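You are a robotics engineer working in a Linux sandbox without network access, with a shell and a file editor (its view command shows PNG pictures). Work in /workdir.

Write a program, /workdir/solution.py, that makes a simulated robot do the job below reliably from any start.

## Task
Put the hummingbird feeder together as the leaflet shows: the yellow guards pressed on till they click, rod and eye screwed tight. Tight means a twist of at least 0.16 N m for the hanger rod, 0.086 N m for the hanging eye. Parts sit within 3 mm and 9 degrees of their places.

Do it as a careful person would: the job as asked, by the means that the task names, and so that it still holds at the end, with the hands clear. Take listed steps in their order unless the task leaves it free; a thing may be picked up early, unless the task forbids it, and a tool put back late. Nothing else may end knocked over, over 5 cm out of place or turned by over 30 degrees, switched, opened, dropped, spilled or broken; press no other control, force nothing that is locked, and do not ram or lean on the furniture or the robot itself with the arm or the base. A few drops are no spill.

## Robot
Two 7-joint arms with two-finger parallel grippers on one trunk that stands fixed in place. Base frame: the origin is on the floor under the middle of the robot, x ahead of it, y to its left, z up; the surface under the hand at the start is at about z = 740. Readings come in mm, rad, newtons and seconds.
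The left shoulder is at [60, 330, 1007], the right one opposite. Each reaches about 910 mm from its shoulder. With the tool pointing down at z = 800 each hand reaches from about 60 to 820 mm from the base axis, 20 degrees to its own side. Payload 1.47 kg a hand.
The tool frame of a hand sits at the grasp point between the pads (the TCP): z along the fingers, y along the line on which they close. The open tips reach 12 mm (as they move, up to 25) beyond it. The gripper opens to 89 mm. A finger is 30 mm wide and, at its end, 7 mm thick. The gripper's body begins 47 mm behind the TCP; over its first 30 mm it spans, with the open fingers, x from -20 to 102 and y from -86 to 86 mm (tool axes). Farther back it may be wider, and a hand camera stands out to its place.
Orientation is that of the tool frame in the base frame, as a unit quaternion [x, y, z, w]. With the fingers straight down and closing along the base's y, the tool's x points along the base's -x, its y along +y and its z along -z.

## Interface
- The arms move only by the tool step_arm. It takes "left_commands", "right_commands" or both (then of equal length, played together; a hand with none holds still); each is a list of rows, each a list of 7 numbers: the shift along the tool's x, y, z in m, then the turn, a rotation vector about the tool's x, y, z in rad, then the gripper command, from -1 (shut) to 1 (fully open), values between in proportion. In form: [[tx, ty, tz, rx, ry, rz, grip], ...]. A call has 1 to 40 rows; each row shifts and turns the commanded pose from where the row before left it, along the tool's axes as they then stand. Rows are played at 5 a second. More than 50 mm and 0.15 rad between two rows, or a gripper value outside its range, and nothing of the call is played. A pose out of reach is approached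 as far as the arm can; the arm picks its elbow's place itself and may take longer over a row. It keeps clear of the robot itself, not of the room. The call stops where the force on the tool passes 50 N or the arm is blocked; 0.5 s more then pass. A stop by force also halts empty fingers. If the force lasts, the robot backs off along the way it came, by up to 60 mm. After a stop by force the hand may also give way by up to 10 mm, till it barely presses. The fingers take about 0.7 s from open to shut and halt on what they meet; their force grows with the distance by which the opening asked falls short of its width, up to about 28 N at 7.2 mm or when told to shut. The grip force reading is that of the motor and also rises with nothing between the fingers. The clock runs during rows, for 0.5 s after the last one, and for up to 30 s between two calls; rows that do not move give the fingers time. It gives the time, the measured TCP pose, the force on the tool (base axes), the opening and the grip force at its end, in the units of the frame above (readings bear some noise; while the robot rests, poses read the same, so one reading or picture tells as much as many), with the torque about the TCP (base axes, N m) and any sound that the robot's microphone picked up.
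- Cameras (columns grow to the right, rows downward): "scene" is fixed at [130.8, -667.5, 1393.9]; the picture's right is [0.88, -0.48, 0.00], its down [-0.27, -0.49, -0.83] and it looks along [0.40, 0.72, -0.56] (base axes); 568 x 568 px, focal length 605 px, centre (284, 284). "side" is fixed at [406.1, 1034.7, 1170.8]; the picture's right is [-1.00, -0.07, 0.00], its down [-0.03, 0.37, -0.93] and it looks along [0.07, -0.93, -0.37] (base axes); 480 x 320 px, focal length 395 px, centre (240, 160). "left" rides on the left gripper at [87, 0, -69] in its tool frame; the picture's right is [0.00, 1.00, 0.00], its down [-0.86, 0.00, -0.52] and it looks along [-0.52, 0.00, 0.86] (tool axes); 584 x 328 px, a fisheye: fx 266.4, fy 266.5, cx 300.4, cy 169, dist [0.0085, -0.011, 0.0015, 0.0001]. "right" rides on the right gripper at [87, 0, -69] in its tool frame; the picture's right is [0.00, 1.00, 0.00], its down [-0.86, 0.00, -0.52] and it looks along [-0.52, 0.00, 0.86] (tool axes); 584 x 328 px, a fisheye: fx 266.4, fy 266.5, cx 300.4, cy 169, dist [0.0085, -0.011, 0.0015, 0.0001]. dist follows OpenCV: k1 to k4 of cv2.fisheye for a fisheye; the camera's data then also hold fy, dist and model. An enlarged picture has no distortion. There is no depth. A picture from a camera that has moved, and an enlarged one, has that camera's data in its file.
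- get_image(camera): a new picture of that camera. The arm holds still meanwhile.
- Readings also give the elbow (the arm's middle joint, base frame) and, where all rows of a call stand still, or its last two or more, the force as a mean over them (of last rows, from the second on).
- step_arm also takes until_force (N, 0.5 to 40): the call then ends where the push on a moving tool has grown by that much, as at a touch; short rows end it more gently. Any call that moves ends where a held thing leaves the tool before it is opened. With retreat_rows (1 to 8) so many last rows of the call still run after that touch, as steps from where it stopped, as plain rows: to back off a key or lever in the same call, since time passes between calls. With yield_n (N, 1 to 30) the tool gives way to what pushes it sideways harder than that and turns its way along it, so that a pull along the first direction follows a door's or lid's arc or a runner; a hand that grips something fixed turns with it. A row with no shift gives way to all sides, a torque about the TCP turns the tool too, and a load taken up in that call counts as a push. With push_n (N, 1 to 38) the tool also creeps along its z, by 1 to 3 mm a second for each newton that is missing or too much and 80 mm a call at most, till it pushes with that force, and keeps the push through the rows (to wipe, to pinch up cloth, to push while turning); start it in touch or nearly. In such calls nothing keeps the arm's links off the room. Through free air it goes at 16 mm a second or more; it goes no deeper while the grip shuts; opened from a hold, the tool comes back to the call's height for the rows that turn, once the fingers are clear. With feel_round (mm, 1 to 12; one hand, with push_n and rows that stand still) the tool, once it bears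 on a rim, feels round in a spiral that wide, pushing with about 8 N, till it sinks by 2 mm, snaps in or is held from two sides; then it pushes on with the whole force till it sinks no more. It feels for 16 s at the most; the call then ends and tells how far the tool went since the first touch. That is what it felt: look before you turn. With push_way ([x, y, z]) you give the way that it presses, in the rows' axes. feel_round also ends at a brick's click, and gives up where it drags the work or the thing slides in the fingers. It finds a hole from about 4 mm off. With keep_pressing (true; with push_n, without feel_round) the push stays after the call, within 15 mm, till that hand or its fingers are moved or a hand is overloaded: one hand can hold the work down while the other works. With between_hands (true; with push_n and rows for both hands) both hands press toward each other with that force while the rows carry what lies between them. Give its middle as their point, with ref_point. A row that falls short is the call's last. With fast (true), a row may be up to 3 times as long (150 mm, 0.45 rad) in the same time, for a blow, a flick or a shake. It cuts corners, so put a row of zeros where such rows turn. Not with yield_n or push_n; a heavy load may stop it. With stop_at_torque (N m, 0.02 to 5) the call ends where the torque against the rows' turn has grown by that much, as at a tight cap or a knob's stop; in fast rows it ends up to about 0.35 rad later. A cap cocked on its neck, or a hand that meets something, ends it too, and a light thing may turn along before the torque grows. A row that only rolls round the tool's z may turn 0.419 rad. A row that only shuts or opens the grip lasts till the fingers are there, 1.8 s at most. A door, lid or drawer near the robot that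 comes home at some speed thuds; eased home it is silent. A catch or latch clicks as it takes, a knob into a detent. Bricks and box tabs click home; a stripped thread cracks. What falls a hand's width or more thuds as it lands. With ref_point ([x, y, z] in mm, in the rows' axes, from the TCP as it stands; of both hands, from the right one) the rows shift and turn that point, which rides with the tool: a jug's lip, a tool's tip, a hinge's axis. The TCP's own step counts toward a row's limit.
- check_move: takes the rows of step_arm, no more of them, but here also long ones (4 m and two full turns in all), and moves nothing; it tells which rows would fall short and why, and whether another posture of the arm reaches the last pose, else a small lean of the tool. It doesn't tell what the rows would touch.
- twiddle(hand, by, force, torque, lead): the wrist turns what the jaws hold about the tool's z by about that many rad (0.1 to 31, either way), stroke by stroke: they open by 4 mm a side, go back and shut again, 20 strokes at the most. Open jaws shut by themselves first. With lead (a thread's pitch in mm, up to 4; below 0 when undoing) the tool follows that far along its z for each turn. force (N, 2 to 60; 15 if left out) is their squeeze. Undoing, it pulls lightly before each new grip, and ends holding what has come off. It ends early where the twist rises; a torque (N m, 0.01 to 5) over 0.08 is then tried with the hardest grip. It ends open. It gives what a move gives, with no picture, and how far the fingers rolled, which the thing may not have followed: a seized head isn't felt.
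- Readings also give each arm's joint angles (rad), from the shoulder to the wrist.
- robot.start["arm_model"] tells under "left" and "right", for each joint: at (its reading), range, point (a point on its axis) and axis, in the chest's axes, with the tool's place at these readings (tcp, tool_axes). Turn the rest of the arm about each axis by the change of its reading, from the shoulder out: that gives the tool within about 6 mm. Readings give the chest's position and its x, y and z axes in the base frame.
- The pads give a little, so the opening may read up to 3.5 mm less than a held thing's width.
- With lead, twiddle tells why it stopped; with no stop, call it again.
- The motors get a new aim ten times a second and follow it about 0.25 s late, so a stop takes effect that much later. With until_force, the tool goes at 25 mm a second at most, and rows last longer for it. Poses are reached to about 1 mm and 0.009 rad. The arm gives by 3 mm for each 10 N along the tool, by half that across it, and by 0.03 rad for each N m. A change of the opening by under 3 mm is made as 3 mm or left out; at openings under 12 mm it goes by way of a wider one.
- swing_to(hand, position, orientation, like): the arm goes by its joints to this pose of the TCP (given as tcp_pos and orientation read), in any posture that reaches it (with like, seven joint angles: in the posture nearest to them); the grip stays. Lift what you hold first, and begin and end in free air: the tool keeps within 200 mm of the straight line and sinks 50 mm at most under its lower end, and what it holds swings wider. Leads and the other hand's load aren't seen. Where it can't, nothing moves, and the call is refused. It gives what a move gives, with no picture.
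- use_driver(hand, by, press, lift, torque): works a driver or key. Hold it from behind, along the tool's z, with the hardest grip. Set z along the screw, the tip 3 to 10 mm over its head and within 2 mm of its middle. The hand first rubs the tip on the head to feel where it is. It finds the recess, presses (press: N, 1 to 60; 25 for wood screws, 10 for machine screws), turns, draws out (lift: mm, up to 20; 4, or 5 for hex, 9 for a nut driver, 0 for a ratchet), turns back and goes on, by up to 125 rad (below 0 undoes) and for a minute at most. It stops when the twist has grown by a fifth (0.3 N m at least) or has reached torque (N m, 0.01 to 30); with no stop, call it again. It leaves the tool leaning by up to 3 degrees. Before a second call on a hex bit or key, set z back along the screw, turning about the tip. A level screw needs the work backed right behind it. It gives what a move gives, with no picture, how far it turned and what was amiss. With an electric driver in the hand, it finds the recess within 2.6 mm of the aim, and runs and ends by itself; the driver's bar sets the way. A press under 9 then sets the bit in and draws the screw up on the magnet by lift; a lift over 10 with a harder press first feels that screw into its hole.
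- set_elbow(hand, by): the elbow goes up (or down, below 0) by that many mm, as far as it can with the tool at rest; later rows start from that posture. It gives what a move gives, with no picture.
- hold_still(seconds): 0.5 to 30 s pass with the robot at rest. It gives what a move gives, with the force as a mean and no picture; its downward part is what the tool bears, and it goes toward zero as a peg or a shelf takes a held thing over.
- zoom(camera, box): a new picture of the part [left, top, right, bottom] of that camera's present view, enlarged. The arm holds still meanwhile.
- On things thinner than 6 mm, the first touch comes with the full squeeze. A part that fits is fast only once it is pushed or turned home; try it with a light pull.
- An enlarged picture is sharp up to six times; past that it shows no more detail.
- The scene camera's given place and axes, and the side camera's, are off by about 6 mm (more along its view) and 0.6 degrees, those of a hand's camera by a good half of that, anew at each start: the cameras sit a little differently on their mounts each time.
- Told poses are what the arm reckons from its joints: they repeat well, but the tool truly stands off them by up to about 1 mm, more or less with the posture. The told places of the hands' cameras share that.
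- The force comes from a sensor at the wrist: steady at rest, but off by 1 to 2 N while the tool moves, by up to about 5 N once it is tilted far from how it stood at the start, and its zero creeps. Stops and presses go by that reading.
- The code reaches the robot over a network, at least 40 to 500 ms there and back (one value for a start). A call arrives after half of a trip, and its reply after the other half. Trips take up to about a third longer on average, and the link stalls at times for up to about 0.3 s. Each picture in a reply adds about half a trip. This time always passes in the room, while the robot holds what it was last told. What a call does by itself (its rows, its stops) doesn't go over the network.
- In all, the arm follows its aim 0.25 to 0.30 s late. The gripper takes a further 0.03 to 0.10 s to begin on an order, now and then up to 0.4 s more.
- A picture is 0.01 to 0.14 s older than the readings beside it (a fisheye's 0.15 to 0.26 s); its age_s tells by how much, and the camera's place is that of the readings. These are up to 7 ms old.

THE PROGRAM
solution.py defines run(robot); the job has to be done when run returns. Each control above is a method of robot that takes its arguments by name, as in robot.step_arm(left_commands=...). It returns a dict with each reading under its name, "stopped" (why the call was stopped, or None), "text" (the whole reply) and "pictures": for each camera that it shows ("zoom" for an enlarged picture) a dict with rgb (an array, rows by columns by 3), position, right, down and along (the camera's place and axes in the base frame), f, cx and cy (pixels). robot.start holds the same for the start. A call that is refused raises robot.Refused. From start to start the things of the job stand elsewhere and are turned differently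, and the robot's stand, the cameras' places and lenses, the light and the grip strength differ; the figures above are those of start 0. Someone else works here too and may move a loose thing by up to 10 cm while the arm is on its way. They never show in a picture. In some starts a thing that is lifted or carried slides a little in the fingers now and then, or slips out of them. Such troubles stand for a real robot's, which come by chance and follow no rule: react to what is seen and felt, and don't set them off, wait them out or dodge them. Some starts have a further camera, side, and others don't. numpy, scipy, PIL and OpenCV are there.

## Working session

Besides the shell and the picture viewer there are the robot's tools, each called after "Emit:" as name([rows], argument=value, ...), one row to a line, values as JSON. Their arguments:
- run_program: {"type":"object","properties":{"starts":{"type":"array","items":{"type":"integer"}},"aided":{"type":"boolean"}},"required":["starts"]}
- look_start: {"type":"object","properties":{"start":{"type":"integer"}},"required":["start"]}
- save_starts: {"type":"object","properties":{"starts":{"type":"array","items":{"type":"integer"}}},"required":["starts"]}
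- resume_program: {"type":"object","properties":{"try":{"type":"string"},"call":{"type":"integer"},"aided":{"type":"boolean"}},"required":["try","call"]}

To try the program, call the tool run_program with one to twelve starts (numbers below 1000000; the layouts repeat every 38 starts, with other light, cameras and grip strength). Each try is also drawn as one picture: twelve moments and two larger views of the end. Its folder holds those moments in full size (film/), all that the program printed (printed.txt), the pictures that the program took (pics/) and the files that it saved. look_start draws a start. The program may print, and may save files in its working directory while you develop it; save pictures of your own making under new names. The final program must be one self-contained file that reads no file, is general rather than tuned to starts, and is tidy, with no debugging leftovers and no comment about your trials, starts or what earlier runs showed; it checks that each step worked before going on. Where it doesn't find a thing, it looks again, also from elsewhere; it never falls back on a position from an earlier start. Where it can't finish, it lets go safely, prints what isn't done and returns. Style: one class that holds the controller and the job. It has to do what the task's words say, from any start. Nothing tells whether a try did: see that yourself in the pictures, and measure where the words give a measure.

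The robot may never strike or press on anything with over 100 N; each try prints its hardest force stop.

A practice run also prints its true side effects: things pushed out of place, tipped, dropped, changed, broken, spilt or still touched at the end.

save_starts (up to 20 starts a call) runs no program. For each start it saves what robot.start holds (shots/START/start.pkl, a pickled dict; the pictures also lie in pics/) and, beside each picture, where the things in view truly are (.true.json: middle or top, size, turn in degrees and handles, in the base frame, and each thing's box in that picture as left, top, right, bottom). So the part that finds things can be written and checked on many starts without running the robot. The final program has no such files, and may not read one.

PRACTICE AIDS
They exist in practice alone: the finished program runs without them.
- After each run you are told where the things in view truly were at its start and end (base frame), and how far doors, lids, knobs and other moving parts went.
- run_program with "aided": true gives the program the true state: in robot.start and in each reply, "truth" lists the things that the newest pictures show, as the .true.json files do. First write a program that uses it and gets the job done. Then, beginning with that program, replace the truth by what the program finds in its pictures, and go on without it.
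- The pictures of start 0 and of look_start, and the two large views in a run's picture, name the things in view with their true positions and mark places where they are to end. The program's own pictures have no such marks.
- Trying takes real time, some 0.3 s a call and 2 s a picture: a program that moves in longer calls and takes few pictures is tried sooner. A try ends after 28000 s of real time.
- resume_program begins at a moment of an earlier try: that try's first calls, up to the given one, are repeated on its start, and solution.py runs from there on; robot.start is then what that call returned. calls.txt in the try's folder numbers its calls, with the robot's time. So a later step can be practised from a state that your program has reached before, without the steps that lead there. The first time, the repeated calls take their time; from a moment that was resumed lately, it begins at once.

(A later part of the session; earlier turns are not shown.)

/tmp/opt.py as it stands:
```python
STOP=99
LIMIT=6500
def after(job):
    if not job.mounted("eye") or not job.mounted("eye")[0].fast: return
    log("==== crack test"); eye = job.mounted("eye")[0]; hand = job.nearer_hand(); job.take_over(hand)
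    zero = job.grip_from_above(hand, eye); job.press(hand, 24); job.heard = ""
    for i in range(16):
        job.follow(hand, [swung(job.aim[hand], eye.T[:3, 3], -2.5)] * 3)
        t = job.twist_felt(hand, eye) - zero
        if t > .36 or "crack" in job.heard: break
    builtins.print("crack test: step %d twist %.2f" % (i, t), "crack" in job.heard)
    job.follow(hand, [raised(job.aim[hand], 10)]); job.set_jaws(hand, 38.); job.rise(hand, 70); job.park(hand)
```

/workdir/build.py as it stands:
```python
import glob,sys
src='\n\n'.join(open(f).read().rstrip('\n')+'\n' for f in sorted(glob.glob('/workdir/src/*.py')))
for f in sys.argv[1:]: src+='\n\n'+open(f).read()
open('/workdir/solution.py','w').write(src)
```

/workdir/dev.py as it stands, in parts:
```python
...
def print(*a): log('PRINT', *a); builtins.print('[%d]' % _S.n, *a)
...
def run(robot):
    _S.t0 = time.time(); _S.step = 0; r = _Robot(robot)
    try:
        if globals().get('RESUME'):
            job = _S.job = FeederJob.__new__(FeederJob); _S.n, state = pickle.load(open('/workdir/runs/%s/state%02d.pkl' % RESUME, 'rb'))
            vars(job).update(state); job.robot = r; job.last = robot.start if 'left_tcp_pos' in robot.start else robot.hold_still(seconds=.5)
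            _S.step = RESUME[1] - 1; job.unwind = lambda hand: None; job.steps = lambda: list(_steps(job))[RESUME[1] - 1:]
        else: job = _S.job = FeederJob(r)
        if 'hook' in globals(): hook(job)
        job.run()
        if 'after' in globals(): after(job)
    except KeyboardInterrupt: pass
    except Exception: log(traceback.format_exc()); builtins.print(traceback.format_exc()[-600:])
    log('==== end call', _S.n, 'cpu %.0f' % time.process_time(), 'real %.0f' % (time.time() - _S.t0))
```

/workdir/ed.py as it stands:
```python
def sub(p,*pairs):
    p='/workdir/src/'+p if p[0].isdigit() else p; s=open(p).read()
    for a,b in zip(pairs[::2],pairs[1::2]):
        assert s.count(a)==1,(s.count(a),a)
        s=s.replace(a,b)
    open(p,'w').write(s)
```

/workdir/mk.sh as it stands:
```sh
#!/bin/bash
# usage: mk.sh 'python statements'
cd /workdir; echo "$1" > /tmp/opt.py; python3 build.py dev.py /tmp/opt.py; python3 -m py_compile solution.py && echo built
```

Emit:
run_program(starts=[0,1,5,6,9,12,20,23,25,32,34,36], aided=true)

```text
start 0: the program ran to its end; ended at 44 s after 34 calls; force stops 0; side effects: none; picture: runs/017_start0/film.png
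truly, at the start (base frame, mm): feeder basin middle [615.0, 76.0, 780.0], turned 96.0 degrees; feeder cover middle [636.0, 305.0, 758.0], turned 159.0 degrees; port flower middle [520.0, -67.0, 751.0], turned -20.0 degrees; feeder perch middle [467.0, 519.0, 753.0], turned 20.0 degrees; port flower middle [647.0, -190.0, 751.0], turned -33.0 degrees; feeder perch middle [460.0, 151.0, 753.0], turned -132.0 degrees; port flower middle [745.0, 6.0, 751.0], turned -46.0 degrees; feeder perch middle [460.0, 349.0, 753.0], turned -88.0 degrees; port flower middle [667.0, -330.0, 751.0], turned -156.0 degrees; feeder perch middle [598.0, 468.0, 753.0], turned 142.0 degrees; ant moat middle [455.0, -222.0, 758.0], turned -100.0 degrees; bee guard middle [783.0, 145.0, 753.0], turned 19.0 degrees; bee guard middle [435.0, 10.0, 753.0], turned -48.0 degrees; bee guard middle [654.0, -71.0, 753.0], turned 92.0 degrees; bee guard middle [767.0, -188.0, 753.0], turned 157.0 degrees; hanger rod middle [530.0, -210.0, 810.0], turned 0.0 degrees
truly, at the end (base frame, mm): feeder basin middle [615.0, 76.0, 780.0], turned 96.0 degrees; feeder cover middle [636.0, 305.0, 758.0], turned 159.0 degrees; port flower middle [520.0, -67.0, 751.0], turned -20.0 degrees; feeder perch middle [467.0, 519.0, 753.0], turned 20.0 degrees; port flower middle [647.0, -190.0, 751.0], turned -33.0 degrees; feeder perch middle [460.0, 151.0, 753.0], turned -132.0 degrees; port flower middle [745.0, 6.0, 751.0], turned -46.0 degrees; feeder perch middle [460.0, 349.0, 753.0], turned -88.0 degrees; port flower middle [667.0, -330.0, 751.0], turned -156.0 degrees; feeder perch middle [598.0, 468.0, 753.0], turned 142.0 degrees; ant moat middle [455.0, -222.0, 758.0], turned -100.0 degrees; bee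 guard middle [783.0, 145.0, 753.0], turned 19.0 degrees; bee guard middle [435.0, 10.0, 753.0], turned -48.0 degrees; bee guard middle [654.0, -71.0, 753.0], turned 92.0 degrees; bee guard middle [767.0, -188.0, 753.0], turned 157.0 degrees; hanger rod middle [530.0, -210.0, 810.0], turned 0.0 degrees
Traceback (most recent call last):
  File "solution.py", line 1850, in run
    job.run()
    ~~~~~~~^^
  File "solution.py", line 1751, in run
    self.persist(*to_do[0][1:])
    ~~~~~~~~~~~~^^^^^^^^^^^^^^^
  File "solution.py", line 1838, in _checkpoint
    if step.__name__ == 'g': log('   mount', [(m[:3, 3], np.degrees(Rotation.from_matrix(m[:3, :3]).as_rotvec())) for m in self.mount.values()], self.floor)
                                               ~^^^^^^^
TypeError: 'NoneType' object is not subscriptable

start 1: the program ran to its end; ended at 46 s after 35 calls; force stops 0; side effects: none; picture: runs/017_start1/film.png
truly, at the start (base frame, mm): feeder basin middle [652.0, 23.0, 780.0], turned -91.0 degrees; feeder cover middle [668.0, 253.0, 758.0], turned -35.0 degrees; port flower middle [803.0, -192.0, 751.0], turned -142.0 degrees; feeder perch middle [453.0, 429.0, 753.0], turned -158.0 degrees; port flower middle [411.0, -192.0, 751.0], turned 118.0 degrees; feeder perch middle [473.0, 310.0, 753.0], turned -143.0 degrees; port flower middle [625.0, -113.0, 751.0], turned 12.0 degrees; feeder perch middle [560.0, 426.0, 753.0], turned 97.0 degrees; port flower middle [642.0, -316.0, 751.0], turned 154.0 degrees; feeder perch middle [478.0, -39.0, 753.0], turned -156.0 degrees; ant moat middle [453.0, 46.0, 758.0], turned -161.0 degrees; bee guard middle [467.0, -254.0, 753.0], turned 57.0 degrees; bee guard middle [530.0, -308.0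, 753.0], turned -156.0 degrees; bee guard middle [569.0, -265.0, 753.0], turned -50.0 degrees; bee guard middle [682.0, -431.0, 748.0], turned 170.0 degrees; hanger rod middle [524.0, -266.0, 810.0], turned -1.0 degrees
truly, at the end (base frame, mm): feeder basin middle [652.0, 23.0, 780.0], turned -91.0 degrees; feeder cover middle [668.0, 253.0, 758.0], turned -35.0 degrees; port flower middle [803.0, -192.0, 751.0], turned -142.0 degrees; feeder perch middle [453.0, 429.0, 753.0], turned -158.0 degrees; port flower middle [411.0, -192.0, 751.0], turned 118.0 degrees; feeder perch middle [473.0, 310.0, 753.0], turned -143.0 degrees; port flower middle [625.0, -113.0, 751.0], turned 12.0 degrees; feeder perch middle [560.0, 426.0, 753.0], turned 97.0 degrees; port flower middle [642.0, -316.0, 751.0], turned 154.0 degrees; feeder perch middle [478.0, -39.0, 753.0], turned -156.0 degrees; ant moat middle [453.0, 46.0, 758.0], turned -161.0 degrees; bee guard middle [467.0, -254.0, 753.0], turned 57.0 degrees; bee guard middle [530.0, -308.0, 753.0], turned -156.0 degrees; bee guard middle [569.0, -265.0, 753.0], turned -50.0 degrees; bee guard middle [682.0, -431.0, 748.0], turned 170.0 degrees; hanger rod middle [524.0, -266.0, 810.0], turned -1.0 degrees
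Traceback (most recent call last):
  File "solution.py", line 1850, in run
    job.run()
    ~~~~~~~^^
  File "solution.py", line 1751, in run
    self.persist(*to_do[0][1:])
    ~~~~~~~~~~~~^^^^^^^^^^^^^^^
  File "solution.py", line 1838, in _checkpoint
    if step.__name__ == 'g': log('   mount', [(m[:3, 3], np.degrees(Rotation.from_matrix(m[:3, :3]).as_rotvec())) for m in self.mount.values()], self.floor)
                                               ~^^^^^^^
TypeError: 'NoneType' object is not subscriptable

start 5: the program ran to its end; ended at 41 s after 34 calls; force stops 0; side effects: none; picture: runs/017_start5/film.png
truly, at the start (base frame, mm): feeder basin middle [737.0, -135.0, 780.0], turned 178.0 degrees; feeder cover middle [691.0, 115.0, 758.0], turned -12.0 degrees; port flower middle [427.0, -156.0, 751.0], turned -52.0 degrees; feeder perch middle [541.0, 293.0, 753.0], turned 141.0 degrees; port flower middle [427.0, -233.0, 751.0], turned 36.0 degrees; feeder perch middle [469.0, 291.0, 753.0], turned -147.0 degrees; port flower middle [506.0, -212.0, 751.0], turned -69.0 degrees; feeder perch middle [600.0, -59.0, 753.0], turned -134.0 degrees; port flower middle [601.0, -524.0, 751.0], turned 11.0 degrees; feeder perch middle [564.0, -281.0, 753.0], turned 168.0 degrees; ant moat middle [790.0, -497.0, 758.0], turned -171.0 degrees; bee guard middle [411.0, -21.0, 753.0], turned 20.0 degrees; bee guard middle [705.0, -569.0, 748.0], turned 178.0 degrees; bee guard middle [584.0, -396.0, 753.0], turned 166.0 degrees; bee guard middle [649.0, -476.0, 753.0], turned -18.0 degrees; hanger rod middle [530.0, -410.0, 810.0], turned 0.0 degrees
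truly, at the end (base frame, mm): feeder basin middle [737.0, -135.0, 780.0], turned 178.0 degrees; feeder cover middle [691.0, 115.0, 758.0], turned -12.0 degrees; port flower middle [427.0, -156.0, 751.0], turned -52.0 degrees; feeder perch middle [541.0, 293.0, 753.0], turned 141.0 degrees; port flower middle [427.0, -233.0, 751.0], turned 36.0 degrees; feeder perch middle [469.0, 291.0, 753.0], turned -147.0 degrees; port flower middle [506.0, -212.0, 751.0], turned -69.0 degrees; feeder perch middle [600.0, -59.0, 753.0], turned -134.0 degrees; port flower middle [601.0, -524.0, 751.0], turned 11.0 degrees; feeder perch middle [564.0, -281.0, 753.0], turned 168.0 degrees; ant moat middle [790.0, -497.0, 758.0], turned -171.0 degrees; bee guard middle [411.0, -21.0, 753.0], turned 20.0 degrees; bee guard middle [705.0, -569.0, 748.0], turned 178.0 degrees; bee guard middle [584.0, -396.0, 753.0], turned 166.0 degrees; bee guard middle [649.0, -476.0, 753.0], turned -18.0 degrees; hanger rod middle [530.0, -410.0, 810.0], turned 0.0 degrees
Traceback (most recent call last):
  File "solution.py", line 1850, in run
    job.run()
    ~~~~~~~^^
  File "solution.py", line 1751, in run
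    self.persist(*to_do[0][1:])
    ~~~~~~~~~~~~^^^^^^^^^^^^^^^
  File "solution.py", line 1838, in _checkpoint
    if step.__name__ == 'g': log('   mount', [(m[:3, 3], np.degrees(Rotation.from_matrix(m[:3, :3]).as_rotvec())) for m in self.mount.values()], self.floor)
                                               ~^^^^^^^
TypeError: 'NoneType' object is not subscriptable

start 6: the program ran to its end; ended at 48 s after 36 calls; force stops 0; side effects: none; picture: runs/017_start6/film.png
truly, at the start (base frame, mm): feeder basin middle [605.0, 80.0, 780.0], turned -90.0 degrees; feeder cover middle [628.0, 382.0, 758.0], turned 154.0 degrees; port flower middle [725.0, -133.0, 751.0], turned -55.0 degrees; feeder perch middle [443.0, 159.0, 753.0], turned 44.0 degrees; port flower middle [624.0, -230.0, 751.0], turned 167.0 degrees; feeder perch middle [424.0, 346.0, 753.0], turned -1.0 degrees; port flower middle [503.0, -261.0, 751.0], turned -116.0 degrees; feeder perch middle [362.0, 196.0, 753.0], turned 62.0 degrees; port flower middle [542.0, -70.0, 751.0], turned -36.0 degrees; feeder perch middle [443.0, 524.0, 753.0], turned 28.0 degrees; ant moat middle [413.0, 80.0, 758.0], turned -174.0 degrees; bee guard middle [399.0, -183.0, 753.0], turned 168.0 degrees; bee guard middle [739.0, -22.0, 753.0], turned -115.0 degrees; bee guard middle [361.0, -37.0, 753.0], turned 53.0 degrees; bee guard middle [388.0, 27.0, 753.0], turned 85.0 degrees; hanger rod middle [480.0, -210.0, 810.0], turned 0.0 degrees
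truly, at the end (base frame, mm): feeder basin middle [605.0, 80.0, 780.0], turned -90.0 degrees; feeder cover middle [628.0, 382.0, 758.0], turned 154.0 degrees; port flower middle [725.0, -133.0, 751.0], turned -55.0 degrees; feeder perch middle [443.0, 159.0, 753.0], turned 44.0 degrees; port flower middle [624.0, -230.0, 751.0], turned 167.0 degrees; feeder perch middle [424.0, 346.0, 753.0], turned -1.0 degrees; port flower middle [503.0, -261.0, 751.0], turned -116.0 degrees; feeder perch middle [362.0, 196.0, 753.0], turned 62.0 degrees; port flower middle [542.0, -70.0, 751.0], turned -36.0 degrees; feeder perch middle [443.0, 524.0, 753.0], turned 28.0 degrees; ant moat middle [413.0, 80.0, 758.0], turned -174.0 degrees; bee guard middle [399.0, -183.0, 753.0], turned 168.0 degrees; bee guard middle [739.0, -22.0, 753.0], turned -115.0 degrees; bee guard middle [361.0, -37.0, 753.0], turned 53.0 degrees; bee guard middle [388.0, 27.0, 753.0], turned 85.0 degrees; hanger rod middle [480.0, -210.0, 810.0], turned 0.0 degrees
Traceback (most recent call last):
  File "solution.py", line 1850, in run
    job.run()
    ~~~~~~~^^
  File "solution.py", line 1751, in run
    self.persist(*to_do[0][1:])
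    ~~~~~~~~~~~~^^^^^^^^^^^^^^^
  File "solution.py", line 1838, in _checkpoint
    if step.__name__ == 'g': log('   mount', [(m[:3, 3], np.degrees(Rotation.from_matrix(m[:3, :3]).as_rotvec())) for m in self.mount.values()], self.floor)
                                               ~^^^^^^^
TypeError: 'NoneType' object is not subscriptable

start 9: the program ran to its end; ended at 43 s after 29 calls; force stops 0; side effects: none; picture: runs/017_start9/film.png
truly, at the start (base frame, mm): feeder basin middle [568.0, -110.0, 780.0], turned 91.0 degrees; feeder cover middle [597.0, 175.0, 758.0], turned -146.0 degrees; port flower middle [581.0, -325.0, 751.0], turned -16.0 degrees; feeder perch middle [361.0, 382.0, 750.0], turned 9.0 degrees; port flower middle [341.0, -302.0, 751.0], turned 53.0 degrees; feeder perch middle [320.0, -15.0, 753.0], turned 178.0 degrees; port flower middle [415.0, -216.0, 751.0], turned -74.0 degrees; feeder perch middle [413.0, -93.0, 753.0], turned -36.0 degrees; port flower middle [402.0, -445.0, 751.0], turned -125.0 degrees; feeder perch middle [318.0, 187.0, 753.0], turned -157.0 degrees; ant moat middle [681.0, -318.0, 758.0], turned -67.0 degrees; bee guard middle [685.0, -115.0, 753.0], turned 7.0 degrees; bee guard middle [396.0, -318.0, 753.0], turned -62.0 degrees; bee guard middle [532.0, -427.0, 753.0], turned 150.0 degrees; bee guard middle [569.0, -272.0, 753.0], turned -155.0 degrees; hanger rod middle [430.0, -360.0, 810.0], turned 0.0 degrees
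truly, at the end (base frame, mm): feeder basin middle [568.0, -110.0, 780.0], turned 91.0 degrees; feeder cover middle [597.0, 175.0, 758.0], turned -146.0 degrees; port flower middle [581.0, -325.0, 751.0], turned -16.0 degrees; feeder perch middle [361.0, 382.0, 750.0], turned 9.0 degrees; port flower middle [341.0, -302.0, 751.0], turned 53.0 degrees; feeder perch middle [320.0, -15.0, 753.0], turned 178.0 degrees; port flower middle [415.0, -216.0, 751.0], turned -74.0 degrees; feeder perch middle [413.0, -93.0, 753.0], turned -36.0 degrees; port flower middle [402.0, -445.0, 751.0], turned -125.0 degrees; feeder perch middle [318.0, 187.0, 753.0], turned -157.0 degrees; ant moat middle [681.0, -318.0, 758.0], turned -67.0 degrees; bee guard middle [685.0, -115.0, 753.0], turned 7.0 degrees; bee guard middle [396.0, -318.0, 753.0], turned -62.0 degrees; bee guard middle [532.0, -427.0, 753.0], turned 150.0 degrees; bee guard middle [569.0, -272.0, 753.0], turned -155.0 degrees; hanger rod middle [430.0, -360.0, 810.0], turned 0.0 degrees
Traceback (most recent call last):
  File "solution.py", line 1850, in run
    job.run()
    ~~~~~~~^^
  File "solution.py", line 1751, in run
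    self.persist(*to_do[0][1:])
    ~~~~~~~~~~~~^^^^^^^^^^^^^^^
  File "solution.py", line 1838, in _checkpoint
    if step.__name__ == 'g': log('   mount', [(m[:3, 3], np.degrees(Rotation.from_matrix(m[:3, :3]).as_rotvec())) for m in self.mount.values()], self.floor)
                                               ~^^^^^^^
TypeError: 'NoneType' object is not subscriptable

start 12: the program ran to its end; ended at 54 s after 38 calls; force stops 0; side effects: none; picture: runs/017_start12/film.png
truly, at the start (base frame, mm): feeder basin middle [597.0, -32.0, 780.0], turned -90.0 degrees; feeder cover middle [540.0, 228.0, 758.0], turned -3.0 degrees; port flower middle [722.0, 9.0, 751.0], turned -97.0 degrees; feeder perch middle [386.0, 326.0, 753.0], turned 50.0 degrees; port flower middle [520.0, -169.0, 751.0], turned -77.0 degrees; feeder perch middle [437.0, -73.0, 753.0], turned -29.0 degrees; port flower middle [719.0, -222.0, 751.0], turned -104.0 degrees; feeder perch middle [355.0, -11.0, 753.0], turned 24.0 degrees; port flower middle [541.0, -392.0, 751.0], turned -97.0 degrees; feeder perch middle [472.0, -2.0, 753.0], turned 114.0 degrees; ant moat middle [408.0, -209.0, 758.0], turned -112.0 degrees; bee guard middle [667.0, -301.0, 753.0], turned -158.0 degrees; bee guard middle [735.0, -402.0, 753.0], turned -125.0 degrees; bee guard middle [675.0, -150.0, 753.0], turned -72.0 degrees; bee guard middle [414.0, -294.0, 753.0], turned -160.0 degrees; hanger rod middle [472.0, -322.0, 810.0], turned 0.0 degrees
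truly, at the end (base frame, mm): feeder basin middle [597.0, -32.0, 780.0], turned -90.0 degrees; feeder cover middle [540.0, 228.0, 758.0], turned -3.0 degrees; port flower middle [722.0, 9.0, 751.0], turned -97.0 degrees; feeder perch middle [386.0, 326.0, 753.0], turned 50.0 degrees; port flower middle [520.0, -169.0, 751.0], turned -77.0 degrees; feeder perch middle [437.0, -73.0, 753.0], turned -29.0 degrees; port flower middle [719.0, -222.0, 751.0], turned -104.0 degrees; feeder perch middle [355.0, -11.0, 753.0], turned 24.0 degrees; port flower middle [541.0, -392.0, 751.0], turned -97.0 degrees; feeder perch middle [472.0, -2.0, 753.0], turned 114.0 degrees; ant moat middle [408.0, -209.0, 758.0], turned -112.0 degrees; bee guard middle [667.0, -301.0, 753.0], turned -158.0 degrees; bee guard middle [735.0, -402.0, 753.0], turned -125.0 degrees; bee guard middle [675.0, -150.0, 753.0], turned -72.0 degrees; bee guard middle [414.0, -294.0, 753.0], turned -160.0 degrees; hanger rod middle [472.0, -322.0, 810.0], turned 0.0 degrees
Traceback (most recent call last):
  File "solution.py", line 1850, in run
    job.run()
    ~~~~~~~^^
  File "solution.py", line 1751, in run
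    self.persist(*to_do[0][1:])
    ~~~~~~~~~~~~^^^^^^^^^^^^^^^
  File "solution.py", line 1838, in _checkpoint
    if step.__name__ == 'g': log('   mount', [(m[:3, 3], np.degrees(Rotation.from_matrix(m[:3, :3]).as_rotvec())) for m in self.mount.values()], self.floor)
                                               ~^^^^^^^
TypeError: 'NoneType' object is not subscriptable

start 20: the program ran to its end; ended at 51 s after 36 calls; force stops 0; side effects: none; picture: runs/017_start20/film.png
truly, at the start (base frame, mm): feeder basin middle [550.0, -11.0, 780.0], turned -180.0 degrees; feeder cover middle [660.0, 222.0, 758.0], turned 102.0 degrees; port flower middle [641.0, -513.0, 750.0], turned 158.0 degrees; feeder perch middle [474.0, 368.0, 753.0], turned 87.0 degrees; port flower middle [716.0, -95.0, 751.0], turned -132.0 degrees; feeder perch middle [410.0, 187.0, 753.0], turned -46.0 degrees; port flower middle [723.0, -196.0, 751.0], turned -7.0 degrees; feeder perch middle [422.0, -193.0, 753.0], turned 37.0 degrees; port flower middle [637.0, -394.0, 751.0], turned 49.0 degrees; feeder perch middle [395.0, -25.0, 753.0], turned -52.0 degrees; ant moat middle [426.0, -329.0, 758.0], turned -10.0 degrees; bee guard middle [359.0, -232.0, 753.0], turned -131.0 degrees; bee guard middle [518.0, -250.0, 753.0], turned 65.0 degrees; bee guard middle [537.0, -174.0, 753.0], turned -178.0 degrees; bee guard middle [574.0, -456.0, 753.0], turned -153.0 degrees; hanger rod middle [480.0, -360.0, 810.0], turned 0.0 degrees
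truly, at the end (base frame, mm): feeder basin middle [550.0, -11.0, 780.0], turned -180.0 degrees; feeder cover middle [660.0, 222.0, 758.0], turned 102.0 degrees; port flower middle [641.0, -513.0, 750.0], turned 158.0 degrees; feeder perch middle [474.0, 368.0, 753.0], turned 87.0 degrees; port flower middle [716.0, -95.0, 751.0], turned -132.0 degrees; feeder perch middle [410.0, 187.0, 753.0], turned -46.0 degrees; port flower middle [723.0, -196.0, 751.0], turned -7.0 degrees; feeder perch middle [422.0, -193.0, 753.0], turned 37.0 degrees; port flower middle [637.0, -394.0, 751.0], turned 49.0 degrees; feeder perch middle [395.0, -25.0, 753.0], turned -52.0 degrees; ant moat middle [426.0, -329.0, 758.0], turned -10.0 degrees; bee guard middle [359.0, -232.0, 753.0], turned -131.0 degrees; bee guard middle [518.0, -250.0, 753.0], turned 65.0 degrees; bee guard middle [537.0, -174.0, 753.0], turned -178.0 degrees; bee guard middle [574.0, -456.0, 753.0], turned -153.0 degrees; hanger rod middle [480.0, -360.0, 810.0], turned 0.0 degrees
Traceback (most recent call last):
  File "solution.py", line 1850, in run
    job.run()
    ~~~~~~~^^
  File "solution.py", line 1751, in run
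    self.persist(*to_do[0][1:])
    ~~~~~~~~~~~~^^^^^^^^^^^^^^^
  File "solution.py", line 1838, in _checkpoint
    if step.__name__ == 'g': log('   mount', [(m[:3, 3], np.degrees(Rotation.from_matrix(m[:3, :3]).as_rotvec())) for m in self.mount.values()], self.floor)
                                               ~^^^^^^^
TypeError: 'NoneType' object is not subscriptable

start 23: the program ran to its end; ended at 56 s after 36 calls; force stops 0; side effects: none; picture: runs/017_start23/film.png
truly, at the start (base frame, mm): feeder basin middle [705.0, 30.0, 780.0], turned -90.0 degrees; feeder cover middle [735.0, 342.0, 758.0], turned -7.0 degrees; port flower middle [853.0, -291.0, 751.0], turned -109.0 degrees; feeder perch middle [547.0, 479.0, 752.0], turned 10.0 degrees; port flower middle [760.0, -419.0, 749.0], turned 95.0 degrees; feeder perch middle [637.0, 175.0, 753.0], turned -106.0 degrees; port flower middle [667.0, -347.0, 751.0], turned 100.0 degrees; feeder perch middle [476.0, 98.0, 753.0], turned 4.0 degrees; port flower middle [844.0, 6.0, 751.0], turned 108.0 degrees; feeder perch middle [467.0, 37.0, 753.0], turned 88.0 degrees; ant moat middle [639.0, -262.0, 758.0], turned -72.0 degrees; bee guard middle [577.0, -367.0, 753.0], turned -118.0 degrees; bee guard middle [748.0, -355.0, 753.0], turned 177.0 degrees; bee guard middle [550.0, 20.0, 753.0], turned 94.0 degrees; bee guard middle [535.0, -77.0, 753.0], turned -175.0 degrees; hanger rod middle [580.0, -260.0, 810.0], turned 0.0 degrees
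truly, at the end (base frame, mm): feeder basin middle [705.0, 30.0, 780.0], turned -90.0 degrees; feeder cover middle [735.0, 342.0, 758.0], turned -7.0 degrees; port flower middle [853.0, -291.0, 751.0], turned -109.0 degrees; feeder perch middle [547.0, 479.0, 752.0], turned 10.0 degrees; port flower middle [760.0, -419.0, 749.0], turned 95.0 degrees; feeder perch middle [637.0, 175.0, 753.0], turned -106.0 degrees; port flower middle [667.0, -347.0, 751.0], turned 100.0 degrees; feeder perch middle [476.0, 98.0, 753.0], turned 4.0 degrees; port flower middle [844.0, 6.0, 751.0], turned 108.0 degrees; feeder perch middle [467.0, 37.0, 753.0], turned 88.0 degrees; ant moat middle [639.0, -262.0, 758.0], turned -72.0 degrees; bee guard middle [577.0, -367.0, 753.0], turned -118.0 degrees; bee guard middle [748.0, -355.0, 753.0], turned 177.0 degrees; bee guard middle [550.0, 20.0, 753.0], turned 94.0 degrees; bee guard middle [535.0, -77.0, 753.0], turned -175.0 degrees; hanger rod middle [580.0, -260.0, 810.0], turned 0.0 degrees
Traceback (most recent call last):
  File "solution.py", line 1850, in run
    job.run()
    ~~~~~~~^^
  File "solution.py", line 1751, in run
    self.persist(*to_do[0][1:])
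    ~~~~~~~~~~~~^^^^^^^^^^^^^^^
  File "solution.py", line 1838, in _checkpoint
    if step.__name__ == 'g': log('   mount', [(m[:3, 3], np.degrees(Rotation.from_matrix(m[:3, :3]).as_rotvec())) for m in self.mount.values()], self.floor)
                                               ~^^^^^^^
TypeError: 'NoneType' object is not subscriptable

start 25: the program ran to its end; ended at 40 s after 30 calls; force stops 0; side effects: none; picture: runs/017_start25/film.png
truly, at the start (base frame, mm): feeder basin middle [547.0, -63.0, 780.0], turned -90.0 degrees; feeder cover middle [567.0, 199.0, 758.0], turned 123.0 degrees; port flower middle [563.0, -427.0, 751.0], turned -122.0 degrees; feeder perch middle [345.0, 314.0, 753.0], turned -4.0 degrees; port flower middle [672.0, -106.0, 751.0], turned -115.0 degrees; feeder perch middle [399.0, -119.0, 753.0], turned -104.0 degrees; port flower middle [694.0, -329.0, 751.0], turned -7.0 degrees; feeder perch middle [417.0, 385.0, 751.0], turned -13.0 degrees; port flower middle [659.0, -402.0, 751.0], turned 135.0 degrees; feeder perch middle [306.0, 245.0, 753.0], turned -46.0 degrees; ant moat middle [342.0, -34.0, 758.0], turned -133.0 degrees; bee guard middle [511.0, -322.0, 753.0], turned -121.0 degrees; bee guard middle [427.0, -275.0, 753.0], turned -44.0 degrees; bee guard middle [669.0, -57.0, 753.0], turned 161.0 degrees; bee guard middle [481.0, -284.0, 753.0], turned -141.0 degrees; hanger rod middle [423.0, -353.0, 810.0], turned 0.0 degrees
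truly, at the end (base frame, mm): feeder basin middle [547.0, -63.0, 780.0], turned -90.0 degrees; feeder cover middle [567.0, 199.0, 758.0], turned 123.0 degrees; port flower middle [563.0, -427.0, 751.0], turned -122.0 degrees; feeder perch middle [345.0, 314.0, 753.0], turned -4.0 degrees; port flower middle [672.0, -106.0, 751.0], turned -115.0 degrees; feeder perch middle [399.0, -119.0, 753.0], turned -104.0 degrees; port flower middle [694.0, -329.0, 751.0], turned -7.0 degrees; feeder perch middle [417.0, 385.0, 751.0], turned -13.0 degrees; port flower middle [659.0, -402.0, 751.0], turned 135.0 degrees; feeder perch middle [306.0, 245.0, 753.0], turned -46.0 degrees; ant moat middle [342.0, -34.0, 758.0], turned -133.0 degrees; bee guard middle [511.0, -322.0, 753.0], turned -121.0 degrees; bee guard middle [427.0, -275.0, 753.0], turned -44.0 degrees; bee guard middle [669.0, -57.0, 753.0], turned 161.0 degrees; bee guard middle [481.0, -284.0, 753.0], turned -141.0 degrees; hanger rod middle [423.0, -353.0, 810.0], turned 0.0 degrees
Traceback (most recent call last):
  File "solution.py", line 1850, in run
    job.run()
    ~~~~~~~^^
  File "solution.py", line 1751, in run
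    self.persist(*to_do[0][1:])
    ~~~~~~~~~~~~^^^^^^^^^^^^^^^
  File "solution.py", line 1838, in _checkpoint
    if step.__name__ == 'g': log('   mount', [(m[:3, 3], np.degrees(Rotation.from_matrix(m[:3, :3]).as_rotvec())) for m in self.mount.values()], self.floor)
                                               ~^^^^^^^
TypeError: 'NoneType' object is not subscriptable

start 32: the program ran to its end; ended at 50 s after 38 calls; force stops 0; side effects: none; picture: runs/017_start32/film.png
truly, at the start (base frame, mm): feeder basin middle [735.0, 47.0, 780.0], turned -177.0 degrees; feeder cover middle [709.0, 308.0, 758.0], turned 6.0 degrees; port flower middle [587.0, -163.0, 751.0], turned -67.0 degrees; feeder perch middle [504.0, 472.0, 753.0], turned -26.0 degrees; port flower middle [851.0, -322.0, 751.0], turned -64.0 degrees; feeder perch middle [510.0, 320.0, 753.0], turned -151.0 degrees; port flower middle [544.0, -25.0, 751.0], turned -87.0 degrees; feeder perch middle [539.0, 148.0, 753.0], turned 177.0 degrees; port flower middle [636.0, -377.0, 751.0], turned -148.0 degrees; feeder perch middle [462.0, 211.0, 753.0], turned 91.0 degrees; ant moat middle [721.0, -394.0, 758.0], turned 156.0 degrees; bee guard middle [549.0, 73.0, 753.0], turned -156.0 degrees; bee guard middle [648.0, -230.0, 753.0], turned -16.0 degrees; bee guard middle [456.0, -47.0, 753.0], turned -179.0 degrees; bee guard middle [720.0, -301.0, 753.0], turned -99.0 degrees; hanger rod middle [572.0, -251.0, 810.0], turned 0.0 degrees
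truly, at the end (base frame, mm): feeder basin middle [735.0, 47.0, 780.0], turned -177.0 degrees; feeder cover middle [709.0, 308.0, 758.0], turned 6.0 degrees; port flower middle [587.0, -163.0, 751.0], turned -67.0 degrees; feeder perch middle [504.0, 472.0, 753.0], turned -26.0 degrees; port flower middle [851.0, -322.0, 751.0], turned -64.0 degrees; feeder perch middle [510.0, 320.0, 753.0], turned -151.0 degrees; port flower middle [544.0, -25.0, 751.0], turned -87.0 degrees; feeder perch middle [539.0, 148.0, 753.0], turned 177.0 degrees; port flower middle [636.0, -377.0, 751.0], turned -148.0 degrees; feeder perch middle [462.0, 211.0, 753.0], turned 91.0 degrees; ant moat middle [721.0, -394.0, 758.0], turned 156.0 degrees; bee guard middle [549.0, 73.0, 753.0], turned -156.0 degrees; bee guard middle [648.0, -230.0, 753.0], turned -16.0 degrees; bee guard middle [456.0, -47.0, 753.0], turned -179.0 degrees; bee guard middle [720.0, -301.0, 753.0], turned -99.0 degrees; hanger rod middle [572.0, -251.0, 810.0], turned 0.0 degrees
Traceback (most recent call last):
  File "solution.py", line 1850, in run
    job.run()
    ~~~~~~~^^
  File "solution.py", line 1751, in run
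    self.persist(*to_do[0][1:])
    ~~~~~~~~~~~~^^^^^^^^^^^^^^^
  File "solution.py", line 1838, in _checkpoint
    if step.__name__ == 'g': log('   mount', [(m[:3, 3], np.degrees(Rotation.from_matrix(m[:3, :3]).as_rotvec())) for m in self.mount.values()], self.floor)
                                               ~^^^^^^^
TypeError: 'NoneType' object is not subscriptable

start 34: the program ran to its end; ended at 49 s after 37 calls; force stops 0; side effects: none; picture: runs/017_start34/film.png
truly, at the start (base frame, mm): feeder basin middle [648.0, -98.0, 780.0], turned -90.0 degrees; feeder cover middle [673.0, 216.0, 758.0], turned -84.0 degrees; port flower middle [416.0, -306.0, 751.0], turned 87.0 degrees; feeder perch middle [467.0, 357.0, 752.0], turned 55.0 degrees; port flower middle [750.0, -491.0, 751.0], turned -133.0 degrees; feeder perch middle [514.0, 94.0, 753.0], turned 114.0 degrees; port flower middle [787.0, -257.0, 751.0], turned -143.0 degrees; feeder perch middle [447.0, -223.0, 753.0], turned -54.0 degrees; port flower middle [580.0, -258.0, 751.0], turned 12.0 degrees; feeder perch middle [784.0, -57.0, 753.0], turned 95.0 degrees; ant moat middle [487.0, -307.0, 758.0], turned -104.0 degrees; bee guard middle [490.0, 39.0, 753.0], turned -4.0 degrees; bee guard middle [726.0, -274.0, 753.0], turned -107.0 degrees; bee guard middle [635.0, -466.0, 753.0], turned 61.0 degrees; bee guard middle [519.0, -224.0, 753.0], turned 82.0 degrees; hanger rod middle [522.0, -388.0, 810.0], turned 0.0 degrees
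truly, at the end (base frame, mm): feeder basin middle [648.0, -98.0, 780.0], turned -90.0 degrees; feeder cover middle [673.0, 216.0, 758.0], turned -84.0 degrees; port flower middle [416.0, -306.0, 751.0], turned 87.0 degrees; feeder perch middle [467.0, 357.0, 752.0], turned 55.0 degrees; port flower middle [750.0, -491.0, 751.0], turned -133.0 degrees; feeder perch middle [514.0, 94.0, 753.0], turned 114.0 degrees; port flower middle [787.0, -257.0, 751.0], turned -143.0 degrees; feeder perch middle [447.0, -223.0, 753.0], turned -54.0 degrees; port flower middle [580.0, -258.0, 751.0], turned 12.0 degrees; feeder perch middle [784.0, -57.0, 753.0], turned 95.0 degrees; ant moat middle [487.0, -307.0, 758.0], turned -104.0 degrees; bee guard middle [490.0, 39.0, 753.0], turned -4.0 degrees; bee guard middle [726.0, -274.0, 753.0], turned -107.0 degrees; bee guard middle [635.0, -466.0, 753.0], turned 61.0 degrees; bee guard middle [519.0, -224.0, 753.0], turned 82.0 degrees; hanger rod middle [522.0, -388.0, 810.0], turned 0.0 degrees
Traceback (most recent call last):
  File "solution.py", line 1850, in run
    job.run()
    ~~~~~~~^^
  File "solution.py", line 1751, in run
    self.persist(*to_do[0][1:])
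    ~~~~~~~~~~~~^^^^^^^^^^^^^^^
  File "solution.py", line 1838, in _checkpoint
    if step.__name__ == 'g': log('   mount', [(m[:3, 3], np.degrees(Rotation.from_matrix(m[:3, :3]).as_rotvec())) for m in self.mount.values()], self.floor)
                                               ~^^^^^^^
TypeError: 'NoneType' object is not subscriptable

start 36: the program ran to its end; ended at 42 s after 34 calls; force stops 0; side effects: none; picture: runs/017_start36/film.png
truly, at the start (base frame, mm): feeder basin middle [645.0, 27.0, 780.0], turned -90.0 degrees; feeder cover middle [682.0, 322.0, 758.0], turned 71.0 degrees; port flower middle [610.0, -202.0, 751.0], turned 47.0 degrees; feeder perch middle [488.0, 476.0, 752.0], turned 146.0 degrees; port flower middle [799.0, -48.0, 751.0], turned 62.0 degrees; feeder perch middle [411.0, 370.0, 753.0], turned 84.0 degrees; port flower middle [408.0, -160.0, 751.0], turned 50.0 degrees; feeder perch middle [480.0, 384.0, 753.0], turned 86.0 degrees; port flower middle [663.0, -340.0, 751.0], turned 170.0 degrees; feeder perch middle [443.0, 63.0, 753.0], turned 54.0 degrees; ant moat middle [515.0, -22.0, 758.0], turned -135.0 degrees; bee guard middle [488.0, 129.0, 753.0], turned 34.0 degrees; bee guard middle [601.0, -350.0, 753.0], turned 167.0 degrees; bee guard middle [794.0, -337.0, 753.0], turned 31.0 degrees; bee guard middle [571.0, -99.0, 753.0], turned -93.0 degrees; hanger rod middle [519.0, -262.0, 810.0], turned 0.0 degrees
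truly, at the end (base frame, mm): feeder basin middle [645.0, 27.0, 780.0], turned -90.0 degrees; feeder cover middle [682.0, 322.0, 758.0], turned 71.0 degrees; port flower middle [610.0, -202.0, 751.0], turned 47.0 degrees; feeder perch middle [488.0, 476.0, 752.0], turned 146.0 degrees; port flower middle [799.0, -48.0, 751.0], turned 62.0 degrees; feeder perch middle [411.0, 370.0, 753.0], turned 84.0 degrees; port flower middle [408.0, -160.0, 751.0], turned 50.0 degrees; feeder perch middle [480.0, 384.0, 753.0], turned 86.0 degrees; port flower middle [663.0, -340.0, 751.0], turned 170.0 degrees; feeder perch middle [443.0, 63.0, 753.0], turned 54.0 degrees; ant moat middle [515.0, -22.0, 758.0], turned -135.0 degrees; bee guard middle [488.0, 129.0, 753.0], turned 34.0 degrees; bee guard middle [601.0, -350.0, 753.0], turned 167.0 degrees; bee guard middle [794.0, -337.0, 753.0], turned 31.0 degrees; bee guard middle [571.0, -99.0, 753.0], turned -93.0 degrees; hanger rod middle [519.0, -262.0, 810.0], turned 0.0 degrees
Traceback (most recent call last):
  File "solution.py", line 1850, in run
    job.run()
    ~~~~~~~^^
  File "solution.py", line 1751, in run
    self.persist(*to_do[0][1:])
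    ~~~~~~~~~~~~^^^^^^^^^^^^^^^
  File "solution.py", line 1838, in _checkpoint
    if step.__name__ == 'g': log('   mount', [(m[:3, 3], np.degrees(Rotation.from_matrix(m[:3, :3]).as_rotvec())) for m in self.mount.values()], self.floor)
                                               ~^^^^^^^
TypeError: 'NoneType' object is not subscriptable
```

```bash
cd /workdir && python3 - <<'E'
from ed import sub
sub('dev.py',"for m in self.mount.values()], self.floor)","for m in self.mount.values() if m is not None], self.floor)",
"builtins.print(traceback.format_exc()[-600:])","builtins.print(traceback.format_exc()[-200:])")
E
cp /tmp/opt.py opt_crack.py; ./mk.sh 'STOP=9'
```

```text
built
```

Emit:
run_program(starts=[23], aided=true)

```text
start 23: the program ran to its end; ended at 576 s after 332 calls; force stops 0; side effects: none; picture: runs/018_start23/film.png
truly, at the start (base frame, mm): feeder basin middle [705.0, 30.0, 780.0], turned -90.0 degrees; feeder cover middle [735.0, 342.0, 758.0], turned -7.0 degrees; port flower middle [853.0, -291.0, 751.0], turned -109.0 degrees; feeder perch middle [547.0, 479.0, 752.0], turned 10.0 degrees; port flower middle [760.0, -419.0, 749.0], turned 95.0 degrees; feeder perch middle [637.0, 175.0, 753.0], turned -106.0 degrees; port flower middle [667.0, -347.0, 751.0], turned 100.0 degrees; feeder perch middle [476.0, 98.0, 753.0], turned 4.0 degrees; port flower middle [844.0, 6.0, 751.0], turned 108.0 degrees; feeder perch middle [467.0, 37.0, 753.0], turned 88.0 degrees; ant moat middle [639.0, -262.0, 758.0], turned -72.0 degrees; bee guard middle [577.0, -367.0, 753.0], turned -118.0 degrees; bee guard middle [748.0, -355.0, 753.0], turned 177.0 degrees; bee guard middle [550.0, 20.0, 753.0], turned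 94.0 degrees; bee guard middle [535.0, -77.0, 753.0], turned -175.0 degrees; hanger rod middle [580.0, -260.0, 810.0], turned 0.0 degrees
truly, at the end (base frame, mm): feeder basin middle [529.0, 44.0, 780.0], turned -118.0 degrees; feeder cover middle [529.0, 43.0, 794.0], turned -53.0 degrees; port flower middle [853.0, -291.0, 751.0], turned -109.0 degrees; feeder perch middle [547.0, 479.0, 752.0], turned 10.0 degrees; port flower middle [492.0, 15.0, 791.0], turned -173.0 degrees; feeder perch middle [637.0, 175.0, 753.0], turned -106.0 degrees; port flower middle [667.0, -347.0, 751.0], turned 100.0 degrees; feeder perch middle [541.0, 374.0, 753.0], turned -40.0 degrees; port flower middle [844.0, 6.0, 751.0], turned 108.0 degrees; feeder perch middle [540.0, -168.0, 753.0], turned 64.0 degrees; ant moat middle [639.0, -262.0, 758.0], turned -72.0 degrees; bee guard middle [577.0, -367.0, 753.0], turned -118.0 degrees; bee guard middle [748.0, -355.0, 753.0], turned 177.0 degrees; bee guard middle [511.0, 223.0, 753.0], turned 110.0 degrees; bee guard middle [535.0, -77.0, 753.0], turned -175.0 degrees; hanger rod middle [580.0, -260.0, 810.0], turned 0.0 degrees
[204] Setback: the fingers did not close on the cover.
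[225] Setback: the cover is not where it was.
```

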